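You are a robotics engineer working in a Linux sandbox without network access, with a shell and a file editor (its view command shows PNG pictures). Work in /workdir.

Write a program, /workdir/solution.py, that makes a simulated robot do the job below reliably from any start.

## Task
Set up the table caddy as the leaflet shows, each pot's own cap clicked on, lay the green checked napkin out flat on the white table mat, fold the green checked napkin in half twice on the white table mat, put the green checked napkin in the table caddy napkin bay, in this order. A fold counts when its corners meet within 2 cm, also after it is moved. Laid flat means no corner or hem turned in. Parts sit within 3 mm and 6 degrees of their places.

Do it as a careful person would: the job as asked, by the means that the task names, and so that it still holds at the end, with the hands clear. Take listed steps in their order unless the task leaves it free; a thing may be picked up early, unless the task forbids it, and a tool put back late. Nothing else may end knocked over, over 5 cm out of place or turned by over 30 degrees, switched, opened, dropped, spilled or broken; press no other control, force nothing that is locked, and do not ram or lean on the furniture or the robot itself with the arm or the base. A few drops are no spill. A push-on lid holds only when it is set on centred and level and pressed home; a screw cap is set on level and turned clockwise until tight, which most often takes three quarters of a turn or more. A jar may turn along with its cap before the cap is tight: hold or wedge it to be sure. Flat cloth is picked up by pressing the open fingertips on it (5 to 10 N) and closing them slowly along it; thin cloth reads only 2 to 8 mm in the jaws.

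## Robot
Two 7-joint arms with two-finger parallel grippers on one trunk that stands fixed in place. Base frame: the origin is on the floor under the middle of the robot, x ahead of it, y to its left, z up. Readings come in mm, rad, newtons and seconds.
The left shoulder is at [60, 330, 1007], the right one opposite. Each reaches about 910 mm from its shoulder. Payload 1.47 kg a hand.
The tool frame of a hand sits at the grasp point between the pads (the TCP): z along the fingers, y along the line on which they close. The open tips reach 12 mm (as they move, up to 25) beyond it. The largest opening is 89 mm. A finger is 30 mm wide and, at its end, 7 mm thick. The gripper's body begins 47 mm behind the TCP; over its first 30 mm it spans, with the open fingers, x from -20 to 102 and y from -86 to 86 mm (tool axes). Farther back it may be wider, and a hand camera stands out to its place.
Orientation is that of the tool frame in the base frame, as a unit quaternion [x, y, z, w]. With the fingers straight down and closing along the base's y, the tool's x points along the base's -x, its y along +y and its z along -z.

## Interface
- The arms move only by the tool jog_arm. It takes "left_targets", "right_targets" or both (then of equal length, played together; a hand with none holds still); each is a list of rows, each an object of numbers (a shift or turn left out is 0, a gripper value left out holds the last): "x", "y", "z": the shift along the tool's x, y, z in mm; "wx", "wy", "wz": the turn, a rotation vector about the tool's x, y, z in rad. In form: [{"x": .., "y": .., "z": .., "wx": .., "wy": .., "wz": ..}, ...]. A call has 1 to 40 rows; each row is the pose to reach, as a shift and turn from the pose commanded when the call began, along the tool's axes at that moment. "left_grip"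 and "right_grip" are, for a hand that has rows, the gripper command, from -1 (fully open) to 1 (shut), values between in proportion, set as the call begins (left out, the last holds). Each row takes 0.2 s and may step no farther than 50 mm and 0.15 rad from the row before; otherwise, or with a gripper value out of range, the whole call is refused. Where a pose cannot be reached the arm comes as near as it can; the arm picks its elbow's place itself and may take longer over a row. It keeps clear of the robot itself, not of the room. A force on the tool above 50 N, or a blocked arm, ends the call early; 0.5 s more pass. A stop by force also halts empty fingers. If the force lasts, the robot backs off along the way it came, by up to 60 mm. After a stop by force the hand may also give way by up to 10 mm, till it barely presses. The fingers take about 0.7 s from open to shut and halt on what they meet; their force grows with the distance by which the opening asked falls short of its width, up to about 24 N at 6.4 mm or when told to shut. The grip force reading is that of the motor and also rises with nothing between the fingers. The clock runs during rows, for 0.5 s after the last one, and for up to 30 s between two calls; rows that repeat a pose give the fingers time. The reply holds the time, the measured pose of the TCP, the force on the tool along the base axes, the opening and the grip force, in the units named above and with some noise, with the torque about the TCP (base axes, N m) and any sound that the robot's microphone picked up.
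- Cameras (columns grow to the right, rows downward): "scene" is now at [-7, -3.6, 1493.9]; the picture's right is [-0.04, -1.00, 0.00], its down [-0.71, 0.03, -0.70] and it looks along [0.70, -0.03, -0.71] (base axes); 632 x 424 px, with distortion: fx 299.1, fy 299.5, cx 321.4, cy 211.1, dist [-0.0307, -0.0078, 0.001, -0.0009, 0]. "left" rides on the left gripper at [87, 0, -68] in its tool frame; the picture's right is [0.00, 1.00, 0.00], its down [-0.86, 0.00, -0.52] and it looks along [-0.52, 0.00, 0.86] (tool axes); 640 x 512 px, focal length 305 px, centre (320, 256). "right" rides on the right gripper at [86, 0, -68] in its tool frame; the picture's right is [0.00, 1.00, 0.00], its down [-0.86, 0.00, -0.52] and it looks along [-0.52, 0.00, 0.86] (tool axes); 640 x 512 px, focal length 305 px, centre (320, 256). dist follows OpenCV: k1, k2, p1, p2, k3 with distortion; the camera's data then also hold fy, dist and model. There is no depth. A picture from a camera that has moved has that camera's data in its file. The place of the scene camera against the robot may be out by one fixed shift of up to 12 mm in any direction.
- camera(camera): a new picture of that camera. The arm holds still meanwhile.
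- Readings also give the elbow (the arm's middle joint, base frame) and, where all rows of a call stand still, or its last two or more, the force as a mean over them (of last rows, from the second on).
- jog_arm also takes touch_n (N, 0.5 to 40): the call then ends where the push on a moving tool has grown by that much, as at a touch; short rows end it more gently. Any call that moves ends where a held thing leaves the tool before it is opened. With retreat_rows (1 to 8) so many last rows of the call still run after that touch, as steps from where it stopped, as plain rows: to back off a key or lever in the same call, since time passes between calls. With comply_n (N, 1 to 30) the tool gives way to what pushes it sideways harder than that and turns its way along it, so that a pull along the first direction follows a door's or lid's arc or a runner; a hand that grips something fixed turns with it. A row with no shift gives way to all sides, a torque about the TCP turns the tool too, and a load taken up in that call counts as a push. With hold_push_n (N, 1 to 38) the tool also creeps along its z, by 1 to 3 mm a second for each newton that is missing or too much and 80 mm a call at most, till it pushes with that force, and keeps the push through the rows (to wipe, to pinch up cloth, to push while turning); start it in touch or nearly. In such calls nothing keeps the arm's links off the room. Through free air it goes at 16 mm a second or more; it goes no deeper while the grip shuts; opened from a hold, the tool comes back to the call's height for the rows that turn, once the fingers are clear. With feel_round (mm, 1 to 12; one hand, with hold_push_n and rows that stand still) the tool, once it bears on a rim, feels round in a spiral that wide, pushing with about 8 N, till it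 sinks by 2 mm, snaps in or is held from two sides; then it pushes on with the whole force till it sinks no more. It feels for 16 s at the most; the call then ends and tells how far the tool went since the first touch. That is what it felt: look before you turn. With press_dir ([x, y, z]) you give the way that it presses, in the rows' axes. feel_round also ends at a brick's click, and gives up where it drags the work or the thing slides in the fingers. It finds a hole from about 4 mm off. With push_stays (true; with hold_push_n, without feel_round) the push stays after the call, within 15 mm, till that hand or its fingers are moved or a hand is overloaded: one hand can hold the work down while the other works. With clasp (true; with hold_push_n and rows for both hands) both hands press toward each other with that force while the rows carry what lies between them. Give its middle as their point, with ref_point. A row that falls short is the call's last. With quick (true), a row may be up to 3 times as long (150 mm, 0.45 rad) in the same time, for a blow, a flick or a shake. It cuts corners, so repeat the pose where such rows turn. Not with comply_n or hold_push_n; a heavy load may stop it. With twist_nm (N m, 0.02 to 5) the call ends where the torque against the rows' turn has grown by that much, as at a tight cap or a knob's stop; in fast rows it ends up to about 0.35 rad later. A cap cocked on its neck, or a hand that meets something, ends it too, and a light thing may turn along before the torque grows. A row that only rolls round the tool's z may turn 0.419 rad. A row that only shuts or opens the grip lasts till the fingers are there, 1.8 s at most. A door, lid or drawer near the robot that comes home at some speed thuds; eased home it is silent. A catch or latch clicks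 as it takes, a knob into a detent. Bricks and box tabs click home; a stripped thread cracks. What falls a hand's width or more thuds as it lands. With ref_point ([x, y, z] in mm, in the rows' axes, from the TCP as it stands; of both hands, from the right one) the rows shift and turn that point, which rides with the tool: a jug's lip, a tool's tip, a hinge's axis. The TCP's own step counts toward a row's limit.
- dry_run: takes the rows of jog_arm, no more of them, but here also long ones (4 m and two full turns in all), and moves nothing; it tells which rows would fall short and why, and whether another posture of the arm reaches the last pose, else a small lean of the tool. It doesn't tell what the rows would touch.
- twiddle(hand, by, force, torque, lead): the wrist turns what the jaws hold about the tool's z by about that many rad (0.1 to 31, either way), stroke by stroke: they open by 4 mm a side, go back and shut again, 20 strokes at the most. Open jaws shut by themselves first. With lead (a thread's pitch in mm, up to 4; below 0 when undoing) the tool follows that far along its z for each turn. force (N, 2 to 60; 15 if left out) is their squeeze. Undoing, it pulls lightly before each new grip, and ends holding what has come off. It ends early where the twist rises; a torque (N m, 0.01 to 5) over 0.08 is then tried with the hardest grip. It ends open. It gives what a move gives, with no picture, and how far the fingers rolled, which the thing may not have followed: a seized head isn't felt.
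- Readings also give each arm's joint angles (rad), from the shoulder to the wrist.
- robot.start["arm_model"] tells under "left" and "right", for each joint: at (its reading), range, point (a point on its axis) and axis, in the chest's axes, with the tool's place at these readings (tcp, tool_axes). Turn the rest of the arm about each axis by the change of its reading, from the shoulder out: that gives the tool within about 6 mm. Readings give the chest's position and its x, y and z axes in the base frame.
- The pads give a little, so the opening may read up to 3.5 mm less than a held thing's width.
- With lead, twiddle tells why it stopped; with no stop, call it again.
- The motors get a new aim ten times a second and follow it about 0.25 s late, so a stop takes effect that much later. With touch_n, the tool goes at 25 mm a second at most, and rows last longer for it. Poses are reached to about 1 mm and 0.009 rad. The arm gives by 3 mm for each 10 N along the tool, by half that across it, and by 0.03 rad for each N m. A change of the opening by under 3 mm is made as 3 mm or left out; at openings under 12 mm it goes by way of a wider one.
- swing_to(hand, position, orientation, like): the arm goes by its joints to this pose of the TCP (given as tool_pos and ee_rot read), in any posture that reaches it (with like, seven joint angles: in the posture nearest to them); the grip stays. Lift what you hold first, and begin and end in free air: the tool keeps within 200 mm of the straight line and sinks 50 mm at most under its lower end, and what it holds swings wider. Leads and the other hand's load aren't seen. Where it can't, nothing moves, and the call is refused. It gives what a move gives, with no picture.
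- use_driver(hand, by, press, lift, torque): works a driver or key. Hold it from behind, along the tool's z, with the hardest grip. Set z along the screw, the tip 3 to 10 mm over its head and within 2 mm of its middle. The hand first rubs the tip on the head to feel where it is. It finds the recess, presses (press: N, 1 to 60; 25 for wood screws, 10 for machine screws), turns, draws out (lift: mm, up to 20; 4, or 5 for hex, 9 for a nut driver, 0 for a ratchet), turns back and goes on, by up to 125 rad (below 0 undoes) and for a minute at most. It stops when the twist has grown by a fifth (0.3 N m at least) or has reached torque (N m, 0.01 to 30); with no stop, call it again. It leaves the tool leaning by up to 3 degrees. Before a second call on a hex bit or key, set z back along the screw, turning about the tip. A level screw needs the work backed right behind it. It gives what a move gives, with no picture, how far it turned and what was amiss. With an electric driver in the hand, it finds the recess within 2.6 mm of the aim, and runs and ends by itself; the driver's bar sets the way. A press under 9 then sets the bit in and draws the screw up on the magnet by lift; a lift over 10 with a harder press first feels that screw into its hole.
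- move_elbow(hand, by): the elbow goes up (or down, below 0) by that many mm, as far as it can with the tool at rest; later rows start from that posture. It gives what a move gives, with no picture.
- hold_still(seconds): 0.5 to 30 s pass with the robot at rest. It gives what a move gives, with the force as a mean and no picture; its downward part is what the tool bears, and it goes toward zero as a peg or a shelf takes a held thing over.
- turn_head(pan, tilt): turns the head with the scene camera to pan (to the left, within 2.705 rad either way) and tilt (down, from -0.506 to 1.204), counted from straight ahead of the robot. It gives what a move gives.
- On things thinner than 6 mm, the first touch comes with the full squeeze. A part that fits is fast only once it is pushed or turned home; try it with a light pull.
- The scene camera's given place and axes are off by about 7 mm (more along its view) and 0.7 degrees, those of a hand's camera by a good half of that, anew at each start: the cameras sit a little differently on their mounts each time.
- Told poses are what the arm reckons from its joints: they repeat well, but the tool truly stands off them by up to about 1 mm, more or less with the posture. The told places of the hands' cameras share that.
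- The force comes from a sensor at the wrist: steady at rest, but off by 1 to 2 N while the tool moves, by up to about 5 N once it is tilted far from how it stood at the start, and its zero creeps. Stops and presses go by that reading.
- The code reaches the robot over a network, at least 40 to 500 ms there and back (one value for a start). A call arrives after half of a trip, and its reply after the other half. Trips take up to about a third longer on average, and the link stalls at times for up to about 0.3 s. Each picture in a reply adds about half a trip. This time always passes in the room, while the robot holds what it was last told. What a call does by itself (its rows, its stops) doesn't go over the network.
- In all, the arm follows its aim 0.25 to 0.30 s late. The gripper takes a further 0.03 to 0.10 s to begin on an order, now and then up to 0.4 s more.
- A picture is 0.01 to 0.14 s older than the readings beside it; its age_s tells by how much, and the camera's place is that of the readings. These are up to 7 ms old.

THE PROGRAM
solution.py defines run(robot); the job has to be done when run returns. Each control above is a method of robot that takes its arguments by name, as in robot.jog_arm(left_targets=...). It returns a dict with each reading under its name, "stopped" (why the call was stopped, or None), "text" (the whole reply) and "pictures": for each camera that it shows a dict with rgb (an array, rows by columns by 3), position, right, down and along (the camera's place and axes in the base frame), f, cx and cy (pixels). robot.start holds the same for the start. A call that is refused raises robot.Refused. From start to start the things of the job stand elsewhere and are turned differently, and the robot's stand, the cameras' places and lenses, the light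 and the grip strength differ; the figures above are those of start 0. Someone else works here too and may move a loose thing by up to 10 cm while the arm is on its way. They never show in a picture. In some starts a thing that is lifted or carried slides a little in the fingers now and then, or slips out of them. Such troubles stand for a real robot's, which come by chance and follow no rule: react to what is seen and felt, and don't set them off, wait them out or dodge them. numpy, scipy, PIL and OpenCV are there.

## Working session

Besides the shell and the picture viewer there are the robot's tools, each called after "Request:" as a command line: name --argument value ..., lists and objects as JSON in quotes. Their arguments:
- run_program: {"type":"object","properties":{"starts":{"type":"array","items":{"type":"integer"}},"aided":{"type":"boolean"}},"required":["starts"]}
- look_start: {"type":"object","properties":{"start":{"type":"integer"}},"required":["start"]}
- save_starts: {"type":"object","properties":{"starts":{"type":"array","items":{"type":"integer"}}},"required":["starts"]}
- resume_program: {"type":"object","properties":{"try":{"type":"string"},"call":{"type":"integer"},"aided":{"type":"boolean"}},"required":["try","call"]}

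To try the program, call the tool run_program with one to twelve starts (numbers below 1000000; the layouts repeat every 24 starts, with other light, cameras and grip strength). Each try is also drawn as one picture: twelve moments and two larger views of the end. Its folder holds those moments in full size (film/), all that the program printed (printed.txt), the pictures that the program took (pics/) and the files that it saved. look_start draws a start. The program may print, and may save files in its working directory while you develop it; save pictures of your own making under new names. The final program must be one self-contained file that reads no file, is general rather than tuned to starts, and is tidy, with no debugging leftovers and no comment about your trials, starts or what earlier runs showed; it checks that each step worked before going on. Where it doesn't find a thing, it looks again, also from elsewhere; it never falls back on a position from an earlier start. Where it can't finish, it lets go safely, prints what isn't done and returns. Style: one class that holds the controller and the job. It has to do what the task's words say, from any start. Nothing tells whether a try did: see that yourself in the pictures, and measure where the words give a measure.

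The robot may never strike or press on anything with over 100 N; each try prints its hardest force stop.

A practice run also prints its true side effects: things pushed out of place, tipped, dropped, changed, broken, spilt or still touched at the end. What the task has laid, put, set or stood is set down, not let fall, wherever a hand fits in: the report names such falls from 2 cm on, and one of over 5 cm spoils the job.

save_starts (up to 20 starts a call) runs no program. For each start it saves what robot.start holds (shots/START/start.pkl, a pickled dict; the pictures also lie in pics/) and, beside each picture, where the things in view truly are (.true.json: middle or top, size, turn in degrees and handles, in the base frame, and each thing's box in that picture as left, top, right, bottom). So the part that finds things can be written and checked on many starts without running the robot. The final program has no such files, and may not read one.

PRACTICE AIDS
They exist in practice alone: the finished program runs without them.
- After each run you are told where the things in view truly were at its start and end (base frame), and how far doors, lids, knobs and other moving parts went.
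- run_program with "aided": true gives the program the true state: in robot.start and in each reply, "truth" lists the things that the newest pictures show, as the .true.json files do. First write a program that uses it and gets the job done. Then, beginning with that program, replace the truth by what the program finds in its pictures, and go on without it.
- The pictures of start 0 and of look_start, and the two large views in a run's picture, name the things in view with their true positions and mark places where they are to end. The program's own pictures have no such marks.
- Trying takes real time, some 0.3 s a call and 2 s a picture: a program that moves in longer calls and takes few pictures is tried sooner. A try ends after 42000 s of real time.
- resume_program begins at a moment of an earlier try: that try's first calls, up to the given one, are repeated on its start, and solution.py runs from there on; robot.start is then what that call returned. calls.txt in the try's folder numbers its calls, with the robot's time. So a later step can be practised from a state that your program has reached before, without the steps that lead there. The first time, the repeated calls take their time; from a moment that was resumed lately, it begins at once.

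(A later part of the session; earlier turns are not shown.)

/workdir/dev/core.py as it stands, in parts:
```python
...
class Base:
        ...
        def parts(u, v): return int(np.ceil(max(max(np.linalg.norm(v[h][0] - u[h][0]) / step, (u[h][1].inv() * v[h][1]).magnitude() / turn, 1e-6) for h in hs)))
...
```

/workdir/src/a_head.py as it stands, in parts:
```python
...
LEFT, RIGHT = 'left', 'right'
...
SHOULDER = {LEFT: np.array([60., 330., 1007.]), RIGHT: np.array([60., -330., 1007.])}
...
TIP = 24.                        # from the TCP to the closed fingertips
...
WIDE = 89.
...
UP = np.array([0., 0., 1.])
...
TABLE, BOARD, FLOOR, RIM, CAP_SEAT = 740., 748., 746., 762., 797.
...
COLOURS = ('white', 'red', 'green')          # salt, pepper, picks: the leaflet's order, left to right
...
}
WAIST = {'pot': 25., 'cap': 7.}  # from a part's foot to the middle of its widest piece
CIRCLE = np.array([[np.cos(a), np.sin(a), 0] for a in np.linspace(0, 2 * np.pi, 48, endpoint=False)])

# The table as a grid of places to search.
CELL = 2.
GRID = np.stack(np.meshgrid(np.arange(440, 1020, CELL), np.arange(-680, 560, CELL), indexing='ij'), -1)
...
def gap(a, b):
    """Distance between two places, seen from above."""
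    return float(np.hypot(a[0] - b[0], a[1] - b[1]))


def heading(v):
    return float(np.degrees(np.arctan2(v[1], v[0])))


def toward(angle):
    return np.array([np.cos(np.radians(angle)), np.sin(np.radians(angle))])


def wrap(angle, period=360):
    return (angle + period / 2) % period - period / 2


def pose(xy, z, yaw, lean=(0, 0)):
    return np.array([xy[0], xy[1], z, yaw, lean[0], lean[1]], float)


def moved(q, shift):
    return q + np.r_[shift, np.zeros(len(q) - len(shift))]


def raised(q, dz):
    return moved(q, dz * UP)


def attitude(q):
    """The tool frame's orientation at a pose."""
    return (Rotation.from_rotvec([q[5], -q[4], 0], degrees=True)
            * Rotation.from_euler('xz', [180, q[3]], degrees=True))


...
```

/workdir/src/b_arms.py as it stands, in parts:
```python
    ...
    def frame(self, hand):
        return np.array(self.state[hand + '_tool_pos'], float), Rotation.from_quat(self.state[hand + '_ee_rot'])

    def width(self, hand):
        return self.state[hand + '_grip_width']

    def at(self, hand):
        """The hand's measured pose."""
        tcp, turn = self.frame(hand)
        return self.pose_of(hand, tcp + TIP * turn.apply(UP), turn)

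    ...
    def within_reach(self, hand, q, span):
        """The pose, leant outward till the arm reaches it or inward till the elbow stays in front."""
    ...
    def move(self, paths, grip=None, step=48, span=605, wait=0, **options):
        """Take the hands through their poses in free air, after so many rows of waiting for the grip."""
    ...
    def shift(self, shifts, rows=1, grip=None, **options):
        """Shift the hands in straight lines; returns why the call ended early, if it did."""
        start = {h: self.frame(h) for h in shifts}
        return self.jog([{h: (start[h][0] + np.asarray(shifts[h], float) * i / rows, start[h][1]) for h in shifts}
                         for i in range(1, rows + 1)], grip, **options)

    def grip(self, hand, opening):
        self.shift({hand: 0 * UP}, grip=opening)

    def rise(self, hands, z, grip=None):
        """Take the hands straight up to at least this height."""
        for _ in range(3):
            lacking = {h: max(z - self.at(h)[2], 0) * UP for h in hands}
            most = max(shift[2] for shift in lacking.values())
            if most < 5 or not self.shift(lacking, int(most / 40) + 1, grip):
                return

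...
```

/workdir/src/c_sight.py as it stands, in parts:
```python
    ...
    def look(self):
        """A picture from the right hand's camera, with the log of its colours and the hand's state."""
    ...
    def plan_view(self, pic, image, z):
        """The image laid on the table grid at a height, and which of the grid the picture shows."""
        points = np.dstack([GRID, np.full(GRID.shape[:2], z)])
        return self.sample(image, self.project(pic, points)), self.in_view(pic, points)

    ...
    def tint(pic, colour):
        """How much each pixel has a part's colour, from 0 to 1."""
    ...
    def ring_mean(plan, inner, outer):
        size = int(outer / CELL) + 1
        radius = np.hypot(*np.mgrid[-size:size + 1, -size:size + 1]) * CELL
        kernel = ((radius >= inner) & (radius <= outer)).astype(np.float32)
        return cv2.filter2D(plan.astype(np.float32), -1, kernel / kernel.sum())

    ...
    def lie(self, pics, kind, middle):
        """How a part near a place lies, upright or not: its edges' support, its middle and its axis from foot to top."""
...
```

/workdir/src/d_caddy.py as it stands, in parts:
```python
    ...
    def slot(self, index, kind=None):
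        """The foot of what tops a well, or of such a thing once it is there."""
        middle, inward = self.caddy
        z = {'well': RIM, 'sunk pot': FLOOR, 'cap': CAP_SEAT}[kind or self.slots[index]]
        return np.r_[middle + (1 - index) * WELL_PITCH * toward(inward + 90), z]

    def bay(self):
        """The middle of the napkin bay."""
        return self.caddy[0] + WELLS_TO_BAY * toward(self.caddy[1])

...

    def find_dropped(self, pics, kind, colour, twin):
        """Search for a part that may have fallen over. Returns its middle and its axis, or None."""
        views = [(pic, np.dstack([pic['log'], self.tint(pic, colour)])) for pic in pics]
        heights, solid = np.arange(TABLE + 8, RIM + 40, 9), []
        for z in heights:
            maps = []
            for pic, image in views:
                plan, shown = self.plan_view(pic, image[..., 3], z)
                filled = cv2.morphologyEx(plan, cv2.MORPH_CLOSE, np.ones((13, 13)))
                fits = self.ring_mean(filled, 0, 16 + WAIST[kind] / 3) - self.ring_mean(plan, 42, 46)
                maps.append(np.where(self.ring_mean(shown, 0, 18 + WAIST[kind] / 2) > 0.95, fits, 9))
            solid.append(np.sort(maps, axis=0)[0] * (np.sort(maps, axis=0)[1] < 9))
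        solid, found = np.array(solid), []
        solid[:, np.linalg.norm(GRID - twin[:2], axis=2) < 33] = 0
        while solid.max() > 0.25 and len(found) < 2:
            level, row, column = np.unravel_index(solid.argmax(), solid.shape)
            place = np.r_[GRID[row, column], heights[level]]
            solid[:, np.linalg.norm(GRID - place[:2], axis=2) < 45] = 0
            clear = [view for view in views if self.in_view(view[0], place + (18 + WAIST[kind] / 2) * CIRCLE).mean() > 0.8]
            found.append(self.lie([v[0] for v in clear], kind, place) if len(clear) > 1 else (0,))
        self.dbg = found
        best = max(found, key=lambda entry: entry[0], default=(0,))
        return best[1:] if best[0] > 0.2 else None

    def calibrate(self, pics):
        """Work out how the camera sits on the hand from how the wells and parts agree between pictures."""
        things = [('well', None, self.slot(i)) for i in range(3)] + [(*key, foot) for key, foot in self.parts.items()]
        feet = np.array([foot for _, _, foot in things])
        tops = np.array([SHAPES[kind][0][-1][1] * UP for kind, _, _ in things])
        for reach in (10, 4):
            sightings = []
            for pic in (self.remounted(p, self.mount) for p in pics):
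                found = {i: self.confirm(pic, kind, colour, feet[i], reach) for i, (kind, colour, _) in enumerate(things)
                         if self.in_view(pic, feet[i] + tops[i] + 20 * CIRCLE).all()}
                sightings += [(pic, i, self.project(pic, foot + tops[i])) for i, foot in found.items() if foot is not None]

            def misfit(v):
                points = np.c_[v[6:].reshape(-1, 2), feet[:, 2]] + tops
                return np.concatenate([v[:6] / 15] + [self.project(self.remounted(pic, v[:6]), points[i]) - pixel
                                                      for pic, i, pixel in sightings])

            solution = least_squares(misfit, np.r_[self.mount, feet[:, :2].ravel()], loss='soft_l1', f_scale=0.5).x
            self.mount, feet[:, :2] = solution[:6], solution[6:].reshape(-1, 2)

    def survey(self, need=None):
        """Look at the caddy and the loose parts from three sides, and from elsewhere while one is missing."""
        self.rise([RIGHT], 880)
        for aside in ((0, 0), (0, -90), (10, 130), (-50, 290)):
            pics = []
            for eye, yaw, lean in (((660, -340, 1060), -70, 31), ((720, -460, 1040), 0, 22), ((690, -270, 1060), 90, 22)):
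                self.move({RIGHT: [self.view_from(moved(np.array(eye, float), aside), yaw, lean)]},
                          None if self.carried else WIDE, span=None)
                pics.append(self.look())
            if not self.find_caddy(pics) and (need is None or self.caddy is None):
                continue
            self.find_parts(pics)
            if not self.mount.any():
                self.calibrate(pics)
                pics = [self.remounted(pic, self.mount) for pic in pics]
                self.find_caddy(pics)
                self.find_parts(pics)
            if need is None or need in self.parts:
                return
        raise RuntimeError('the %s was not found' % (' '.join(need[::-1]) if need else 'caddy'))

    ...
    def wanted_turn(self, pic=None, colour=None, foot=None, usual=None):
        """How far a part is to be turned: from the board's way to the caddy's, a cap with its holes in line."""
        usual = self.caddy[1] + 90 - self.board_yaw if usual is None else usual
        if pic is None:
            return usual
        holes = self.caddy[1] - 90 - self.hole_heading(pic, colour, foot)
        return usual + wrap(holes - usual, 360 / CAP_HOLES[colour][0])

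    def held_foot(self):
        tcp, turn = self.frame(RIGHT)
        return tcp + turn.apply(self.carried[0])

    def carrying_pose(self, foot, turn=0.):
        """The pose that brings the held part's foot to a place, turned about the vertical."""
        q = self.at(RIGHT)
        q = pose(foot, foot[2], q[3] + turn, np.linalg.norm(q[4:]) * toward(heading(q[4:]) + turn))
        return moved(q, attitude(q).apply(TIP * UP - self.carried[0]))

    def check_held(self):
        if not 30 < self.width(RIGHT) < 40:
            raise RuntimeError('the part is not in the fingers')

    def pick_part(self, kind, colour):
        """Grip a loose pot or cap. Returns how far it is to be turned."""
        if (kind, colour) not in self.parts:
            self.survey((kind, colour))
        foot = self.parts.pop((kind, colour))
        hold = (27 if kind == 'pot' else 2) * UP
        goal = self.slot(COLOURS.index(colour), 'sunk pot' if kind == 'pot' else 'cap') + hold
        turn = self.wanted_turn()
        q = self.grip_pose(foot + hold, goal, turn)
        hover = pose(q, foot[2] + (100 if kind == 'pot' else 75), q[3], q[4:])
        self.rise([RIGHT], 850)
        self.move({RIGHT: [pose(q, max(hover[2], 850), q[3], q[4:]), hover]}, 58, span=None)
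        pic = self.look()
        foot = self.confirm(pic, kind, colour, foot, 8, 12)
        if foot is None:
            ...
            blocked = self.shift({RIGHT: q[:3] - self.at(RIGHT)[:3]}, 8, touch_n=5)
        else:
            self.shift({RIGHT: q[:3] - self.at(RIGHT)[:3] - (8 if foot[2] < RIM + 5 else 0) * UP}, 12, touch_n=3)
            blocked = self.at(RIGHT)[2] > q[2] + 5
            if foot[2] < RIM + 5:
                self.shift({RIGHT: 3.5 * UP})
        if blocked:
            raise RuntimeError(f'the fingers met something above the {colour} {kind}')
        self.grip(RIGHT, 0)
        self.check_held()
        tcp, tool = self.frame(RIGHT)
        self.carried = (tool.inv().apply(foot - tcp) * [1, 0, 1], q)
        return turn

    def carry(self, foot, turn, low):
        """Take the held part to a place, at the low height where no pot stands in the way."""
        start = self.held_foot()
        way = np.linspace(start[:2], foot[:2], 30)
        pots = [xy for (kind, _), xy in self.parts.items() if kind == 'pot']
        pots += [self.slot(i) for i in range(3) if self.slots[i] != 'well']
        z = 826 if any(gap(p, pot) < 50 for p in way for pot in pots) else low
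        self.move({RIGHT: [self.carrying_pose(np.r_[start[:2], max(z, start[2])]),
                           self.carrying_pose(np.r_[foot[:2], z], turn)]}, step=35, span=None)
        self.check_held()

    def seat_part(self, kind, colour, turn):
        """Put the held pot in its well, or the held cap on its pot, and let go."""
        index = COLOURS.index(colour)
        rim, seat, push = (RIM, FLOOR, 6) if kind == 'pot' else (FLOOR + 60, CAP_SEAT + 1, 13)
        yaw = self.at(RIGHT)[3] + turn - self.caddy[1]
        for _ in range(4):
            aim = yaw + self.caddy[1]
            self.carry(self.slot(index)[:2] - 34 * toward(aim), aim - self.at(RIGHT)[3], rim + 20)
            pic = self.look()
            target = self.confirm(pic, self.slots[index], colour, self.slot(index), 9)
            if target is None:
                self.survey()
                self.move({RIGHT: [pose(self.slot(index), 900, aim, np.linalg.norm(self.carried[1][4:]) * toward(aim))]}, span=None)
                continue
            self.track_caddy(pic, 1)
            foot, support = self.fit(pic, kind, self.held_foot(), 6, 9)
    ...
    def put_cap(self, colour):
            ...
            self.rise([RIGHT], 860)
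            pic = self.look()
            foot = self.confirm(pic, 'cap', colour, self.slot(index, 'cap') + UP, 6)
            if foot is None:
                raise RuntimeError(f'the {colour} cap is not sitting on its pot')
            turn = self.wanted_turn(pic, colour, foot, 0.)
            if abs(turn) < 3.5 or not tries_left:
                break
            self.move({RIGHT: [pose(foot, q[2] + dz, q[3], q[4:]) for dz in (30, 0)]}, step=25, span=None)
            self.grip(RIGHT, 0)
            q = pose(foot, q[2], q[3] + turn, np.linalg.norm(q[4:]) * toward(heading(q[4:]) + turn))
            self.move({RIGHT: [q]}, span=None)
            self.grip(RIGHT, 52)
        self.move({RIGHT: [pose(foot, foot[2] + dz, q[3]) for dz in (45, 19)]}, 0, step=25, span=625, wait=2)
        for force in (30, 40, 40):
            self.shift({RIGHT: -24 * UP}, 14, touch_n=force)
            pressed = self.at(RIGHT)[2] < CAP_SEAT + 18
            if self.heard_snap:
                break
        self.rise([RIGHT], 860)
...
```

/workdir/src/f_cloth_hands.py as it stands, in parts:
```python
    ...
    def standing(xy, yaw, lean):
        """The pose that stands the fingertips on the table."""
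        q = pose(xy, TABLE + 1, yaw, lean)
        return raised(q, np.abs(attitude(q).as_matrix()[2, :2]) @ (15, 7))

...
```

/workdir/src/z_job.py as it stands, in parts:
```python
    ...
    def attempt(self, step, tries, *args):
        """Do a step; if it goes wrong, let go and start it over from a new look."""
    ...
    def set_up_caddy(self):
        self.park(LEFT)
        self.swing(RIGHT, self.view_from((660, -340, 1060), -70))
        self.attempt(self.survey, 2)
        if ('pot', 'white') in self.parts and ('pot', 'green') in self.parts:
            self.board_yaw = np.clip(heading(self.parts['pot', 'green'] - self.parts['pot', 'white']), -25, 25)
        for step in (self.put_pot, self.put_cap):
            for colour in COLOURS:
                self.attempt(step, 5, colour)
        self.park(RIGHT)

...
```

View /workdir/view/a.png

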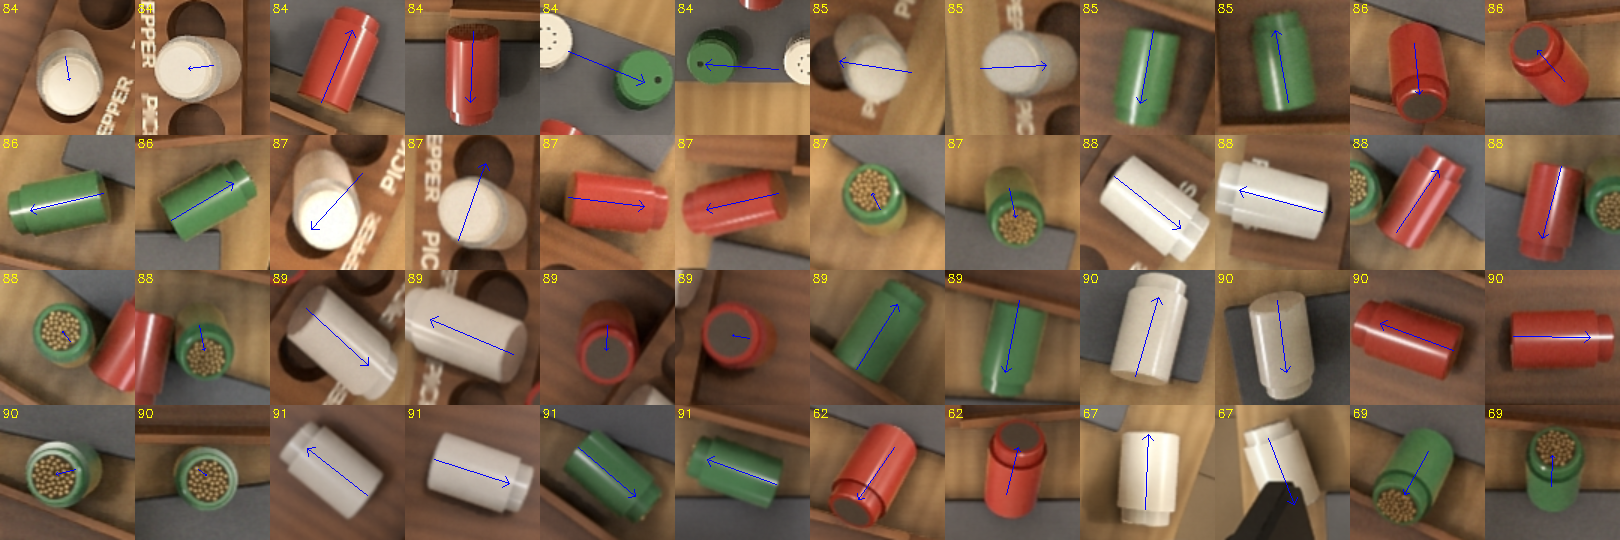

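```bash
cd /workdir && python3 - <<'E'
p='src/d_caddy.py'; s=open(p).read()
a=s.index("    def find_dropped("); b=s.index("    def calibrate(")
s=s[:a]+'''    def patches(self, pics, kind, colour, twin):
        """Places, away from its twin of the same colour, where the pictures agree on a patch of a part's colour."""
        heights, solid = np.arange(TABLE + 8, RIM + 30, 8), []
        for z in heights:
            maps = []
            for pic in pics:
                plan, shown = self.plan_view(pic, self.tint(pic, colour), z)
                filled = cv2.morphologyEx(plan, cv2.MORPH_CLOSE, np.ones((13, 13)))
                fits = self.ring_mean(filled, 0, 16 + WAIST[kind] / 3) - self.ring_mean(plan, 42, 46)
                maps.append(np.where(self.ring_mean(shown, 0, 20) > 0.9, fits, 9))
            worst, next_worst = np.sort(maps, axis=0)[:2]
            solid.append(worst * (next_worst < 9) * (np.linalg.norm(GRID - twin[:2], axis=2) > 33))
        solid, places = np.array(solid), []
        while solid.max() > 0.25 and len(places) < 2:
            level, row, column = np.unravel_index(solid.argmax(), solid.shape)
            places.append(np.r_[GRID[row, column], heights[level]])
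            solid[:, np.linalg.norm(GRID - places[-1][:2], axis=2) < 45] = 0
        return places

    def examine(self, kind, colour, place, twin):
        """Look at a place closely from three sides. Returns the middle and the axis of the part there, or None."""
        pics = []
        for side in (110, 0, -110):
            self.move({RIGHT: [pose(place, 860, heading(place - SHOULDER[RIGHT]) + side)]}, WIDE)
            pics.append(self.look())
        place = next((p for p in self.patches(pics, kind, colour, twin) if gap(p, place) < 40), place)
        support, middle, axis = self.lie(pics, kind, place)
        return (middle, axis) if support > 0.3 else None

'''+s[b:]
s=s.replace('''        """Look at the caddy and the loose parts from three sides, and from elsewhere while one is missing."""
        self.rise([RIGHT], 880)
''','''        """Look at the caddy and the loose parts, also from elsewhere. Returns the middle and axis of a needed part."""
        twin = need and self.parts.get(('cap', need[1]), self.slot(COLOURS.index(need[1])))
        self.rise([RIGHT], 880)
''')
s=s.replace('''            if need is None or need in self.parts:
                return
''','''            if need is None:
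                return None
            places = [self.parts.pop(need) + WAIST[need[0]] * UP] if need in self.parts else []
            for place in places + self.patches(pics, *need, twin):
                found = gap(place, twin) > 33 and self.examine(*need, place, twin)
                if found:
                    return found
''')
s=s.replace('''        q = self.at(RIGHT)
        q = pose(foot, foot[2], q[3] + turn, np.linalg.norm(q[4:]) * toward(heading(q[4:]) + turn))
''','''        q = self.at(RIGHT)
        turn = np.clip(q[3] + turn, *YAWS) - q[3]
        q = pose(foot, foot[2], q[3] + turn, np.linalg.norm(q[4:]) * toward(heading(q[4:]) + turn))
''')
s=s.replace('''    def pick_part(self, kind, colour):
        """Grip a loose pot or cap. Returns how far it is to be turned."""
        if (kind, colour) not in self.parts:
            self.survey((kind, colour))
        foot = self.parts.pop((kind, colour))
        hold = (27 if kind == 'pot' else 2) * UP
''','''    def close_on(self, point):
        """Grip the part between the fingers and note where a point of it is in the hand."""
        q = self.at(RIGHT)
        self.grip(RIGHT, 0)
        self.check_held()
        tcp, tool = self.frame(RIGHT)
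        self.carried = (tool.inv().apply(point - tcp) * [1, 0, 1], q)

    def come_down_on(self, middle, yaw, opening):
        """Lower the open fingers round a part. Returns whether they got past its middle."""
        outward = heading(middle - SHOULDER[RIGHT])
        q = self.within_reach(RIGHT, pose(middle, middle[2] - 5, outward + np.clip(wrap(yaw - outward), -160, 160)), 612)
        self.rise([RIGHT], 850)
        self.move({RIGHT: [pose(q, 850, q[3], q[4:]), raised(q, 45)]}, opening, span=None)
        self.shift({RIGHT: q[:3] - self.at(RIGHT)[:3]}, 9, touch_n=3)
        return self.at(RIGHT)[2] < middle[2] + 2

    def set_down(self, kind, place, yaw, lean, opening):
        """Take the held part's middle over a place with the fingers leaning so, set it down and ease the grip."""
        self.carry(kind, place, 0, place[2] + 45)
        q = pose(place, place[2], yaw, lean * toward(yaw))
        q = moved(q, attitude(q).apply(TIP * UP - self.carried[0]))
        self.move({RIGHT: [pose(q, q[2] + 45, yaw), raised(q, 45), raised(q, 14)]}, step=25, span=None)
        self.shift({RIGHT: -30 * UP}, 10, touch_n=3)
        self.check_held()
        self.grip(RIGHT, opening)

    def stand_up(self, kind, middle, axis):
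        """Grip a part that has fallen over and turn it upright beside the caddy, shifting the grip while it rests."""
        if not self.come_down_on(middle, heading(axis), 52):
            if self.come_down_on(middle, heading(axis) + 90, 80):
                self.close_on(middle)
                self.set_down(kind, np.r_[self.bay() - (30, 0), FLOOR + 18], 0, 0, 80)
                self.carried = None
            raise RuntimeError(f'the fallen {kind} left no room for the fingers')
        self.close_on(middle)
        tool = self.frame(RIGHT)[1].inv().apply(axis)
        angle, place = np.degrees(np.arctan2(abs(tool[0]), -tool[2])), np.array([630, self.slot(0)[1] + 170])
        while angle:
            tilt = next(tilt for tilt in (0, 90, 180) if angle - tilt < 65)
            yaw, lean = (0, 0) if angle - tilt > 8 or not tilt else (150, -26)
            middle = np.r_[place, TABLE + (18 if tilt == 90 else WAIST[kind])]
            self.set_down(kind, middle, yaw, angle - tilt, 48)
            middle[:2], angle = self.held_foot()[:2], tilt + lean
            depth = 5 if angle else WAIST[kind] - HOLD[kind]
            q = pose(middle, middle[2], yaw, lean * toward(yaw))
            q = moved(q, depth * attitude(q).apply(UP))
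            q[2] = max(q[2], self.standing(q, yaw, q[4:])[2] + 1)
            self.move({RIGHT: [raised(self.at(RIGHT), 1.5), q]}, step=20, span=None)
            self.close_on(middle if angle else middle - WAIST[kind] * UP)

    def pick_part(self, kind, colour):
        """Grip a loose pot or cap. Returns how far it is to be turned."""
        foot = self.parts.pop((kind, colour), None)
        if foot is None:
            middle, axis = self.survey((kind, colour))
            if axis[2] < np.cos(np.radians(12)):
                self.stand_up(kind, middle, axis)
                return self.wanted_turn()
            foot = middle - WAIST[kind] * UP
        hold = HOLD[kind] * UP
''')
s=s.replace('''        self.grip(RIGHT, 0)
        self.check_held()
        tcp, tool = self.frame(RIGHT)
        self.carried = (tool.inv().apply(foot - tcp) * [1, 0, 1], q)
        return turn
''','''        self.close_on(foot)
        return turn
''')
s=s.replace("if not 30 < self.width(RIGHT) < 40:","if self.width(RIGHT) < 30:")
a=s.index("    def carry("); b=s.index("    def seat_part(")
s=s[:a]+'''    def carry(self, kind, foot, turn, z):
        """Take the held part to a place and a height, keeping it low wherever no pot stands in the way."""
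        start = self.held_foot()
        pots = [xy for (other, _), xy in self.parts.items() if other == 'pot']
        pots += [self.slot(i) for i in range(3) if self.slots[i] != 'well']
        low, path = min(z, RIM + 20) + max(0, start[2] - self.at(RIGHT)[2] + HOLD[kind]), []
        for share in np.linspace(0, 1, int(gap(start, foot) / 20) + 2):
            xy = start[:2] + (foot[:2] - start[:2]) * share
            near = any(gap(xy, pot) < 75 - HOLD[kind] * 0.7 for pot in pots)
            path.append(self.carrying_pose(np.r_[xy, max(low + 44 * near, z * (share == 1))], turn * share))
        self.move({RIGHT: path}, step=35, span=None)
        self.check_held()

'''+s[b:]
s=s.replace("yaw = self.at(RIGHT)[3] + turn - self.caddy[1]","yaw = np.clip(self.at(RIGHT)[3] + turn, *YAWS) - self.caddy[1]")
s=s.replace("self.carry(self.slot(index)[:2] - 34","self.carry(kind, self.slot(index)[:2] - 34")
s=s.replace('''            self.move({RIGHT: [pose(foot, q[2] + dz, q[3], q[4:]) for dz in (30, 0)]}, step=25, span=None)
            self.grip(RIGHT, 0)
            q = pose(foot, q[2], q[3] + turn, np.linalg.norm(q[4:]) * toward(heading(q[4:]) + turn))
''','''            q = self.within_reach(RIGHT, pose(foot, q[2], np.clip(q[3] + turn, *YAWS) - turn), 618)
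            self.move({RIGHT: [raised(q, 30), q]}, step=25, span=None)
            self.grip(RIGHT, 0)
            q = pose(foot, q[2], q[3] + turn, np.linalg.norm(q[4:]) * toward(heading(q[4:]) + turn))
''')
open(p,'w').write(s)
p='src/a_head.py'; s=open(p).read()
s=s.replace("WAIST = {'pot': 25., 'cap': 7.}  # from a part's foot to the middle of its widest piece\n","""WAIST = {'pot': 25., 'cap': 7.}  # from a part's foot to the middle of its widest piece
HOLD = {'pot': 27., 'cap': 2.}   # and to the fingertips that hold it
YAWS = (-70, 150)                # the hand's headings at the wells
""")
open(p,'w').write(s)
p='src/z_job.py'; s=open(p).read()
s=s.replace("self.attempt(step, 5, colour)","self.attempt(step, 7, colour)")
open(p,'w').write(s)
E
grep -n "def carry" -A14 src/d_caddy.py
```

```text
161:    def carrying_pose(self, foot, turn=0.):
162-        """The pose that brings the held part's foot to a place, turned about the vertical."""
163-        q = self.at(RIGHT)
164-        turn = np.clip(q[3] + turn, *YAWS) - q[3]
165-        q = pose(foot, foot[2], q[3] + turn, np.linalg.norm(q[4:]) * toward(heading(q[4:]) + turn))
166-        return moved(q, attitude(q).apply(TIP * UP - self.carried[0]))
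167-
168-    def check_held(self):
169-        if self.width(RIGHT) < 30:
170-            raise RuntimeError('the part is not in the fingers')
171-
172-    def close_on(self, point):
173-        """Grip the part between the fingers and note where a point of it is in the hand."""
174-        q = self.at(RIGHT)
175-        self.grip(RIGHT, 0)
--
264:    def carry(self, kind, foot, turn, z):
265-        """Take the held part to a place and a height, keeping it low wherever no pot stands in the way."""
266-        start = self.held_foot()
267-        pots = [xy for (other, _), xy in self.parts.items() if other == 'pot']
268-        pots += [self.slot(i) for i in range(3) if self.slots[i] != 'well']
269-        low, path = min(z, RIM + 20) + max(0, start[2] - self.at(RIGHT)[2] + HOLD[kind]), []
270-        for share in np.linspace(0, 1, int(gap(start, foot) / 20) + 2):
271-            xy = start[:2] + (foot[:2] - start[:2]) * share
272-            near = any(gap(xy, pot) < 75 - HOLD[kind] * 0.7 for pot in pots)
273-            path.append(self.carrying_pose(np.r_[xy, max(low + 44 * near, z * (share == 1))], turn * share))
274-        self.move({RIGHT: path}, step=35, span=None)
275-        self.check_held()
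276-
277-    def seat_part(self, kind, colour, turn):
278-        """Put the held pot in its well, or the held cap on its pot, and let go."""
```

```bash
cd /workdir; ls; wc -l src/*.py
```

```text
__pycache__
dev
old
pics
runs
shots
solution.py
src
start0
tools
view
  117 src/a_head.py
  144 src/b_arms.py
  201 src/c_sight.py
  348 src/d_caddy.py
  150 src/e_cloth_sight.py
  105 src/f_cloth_hands.py
  277 src/g_napkin.py
   62 src/z_job.py
 1404 total
```

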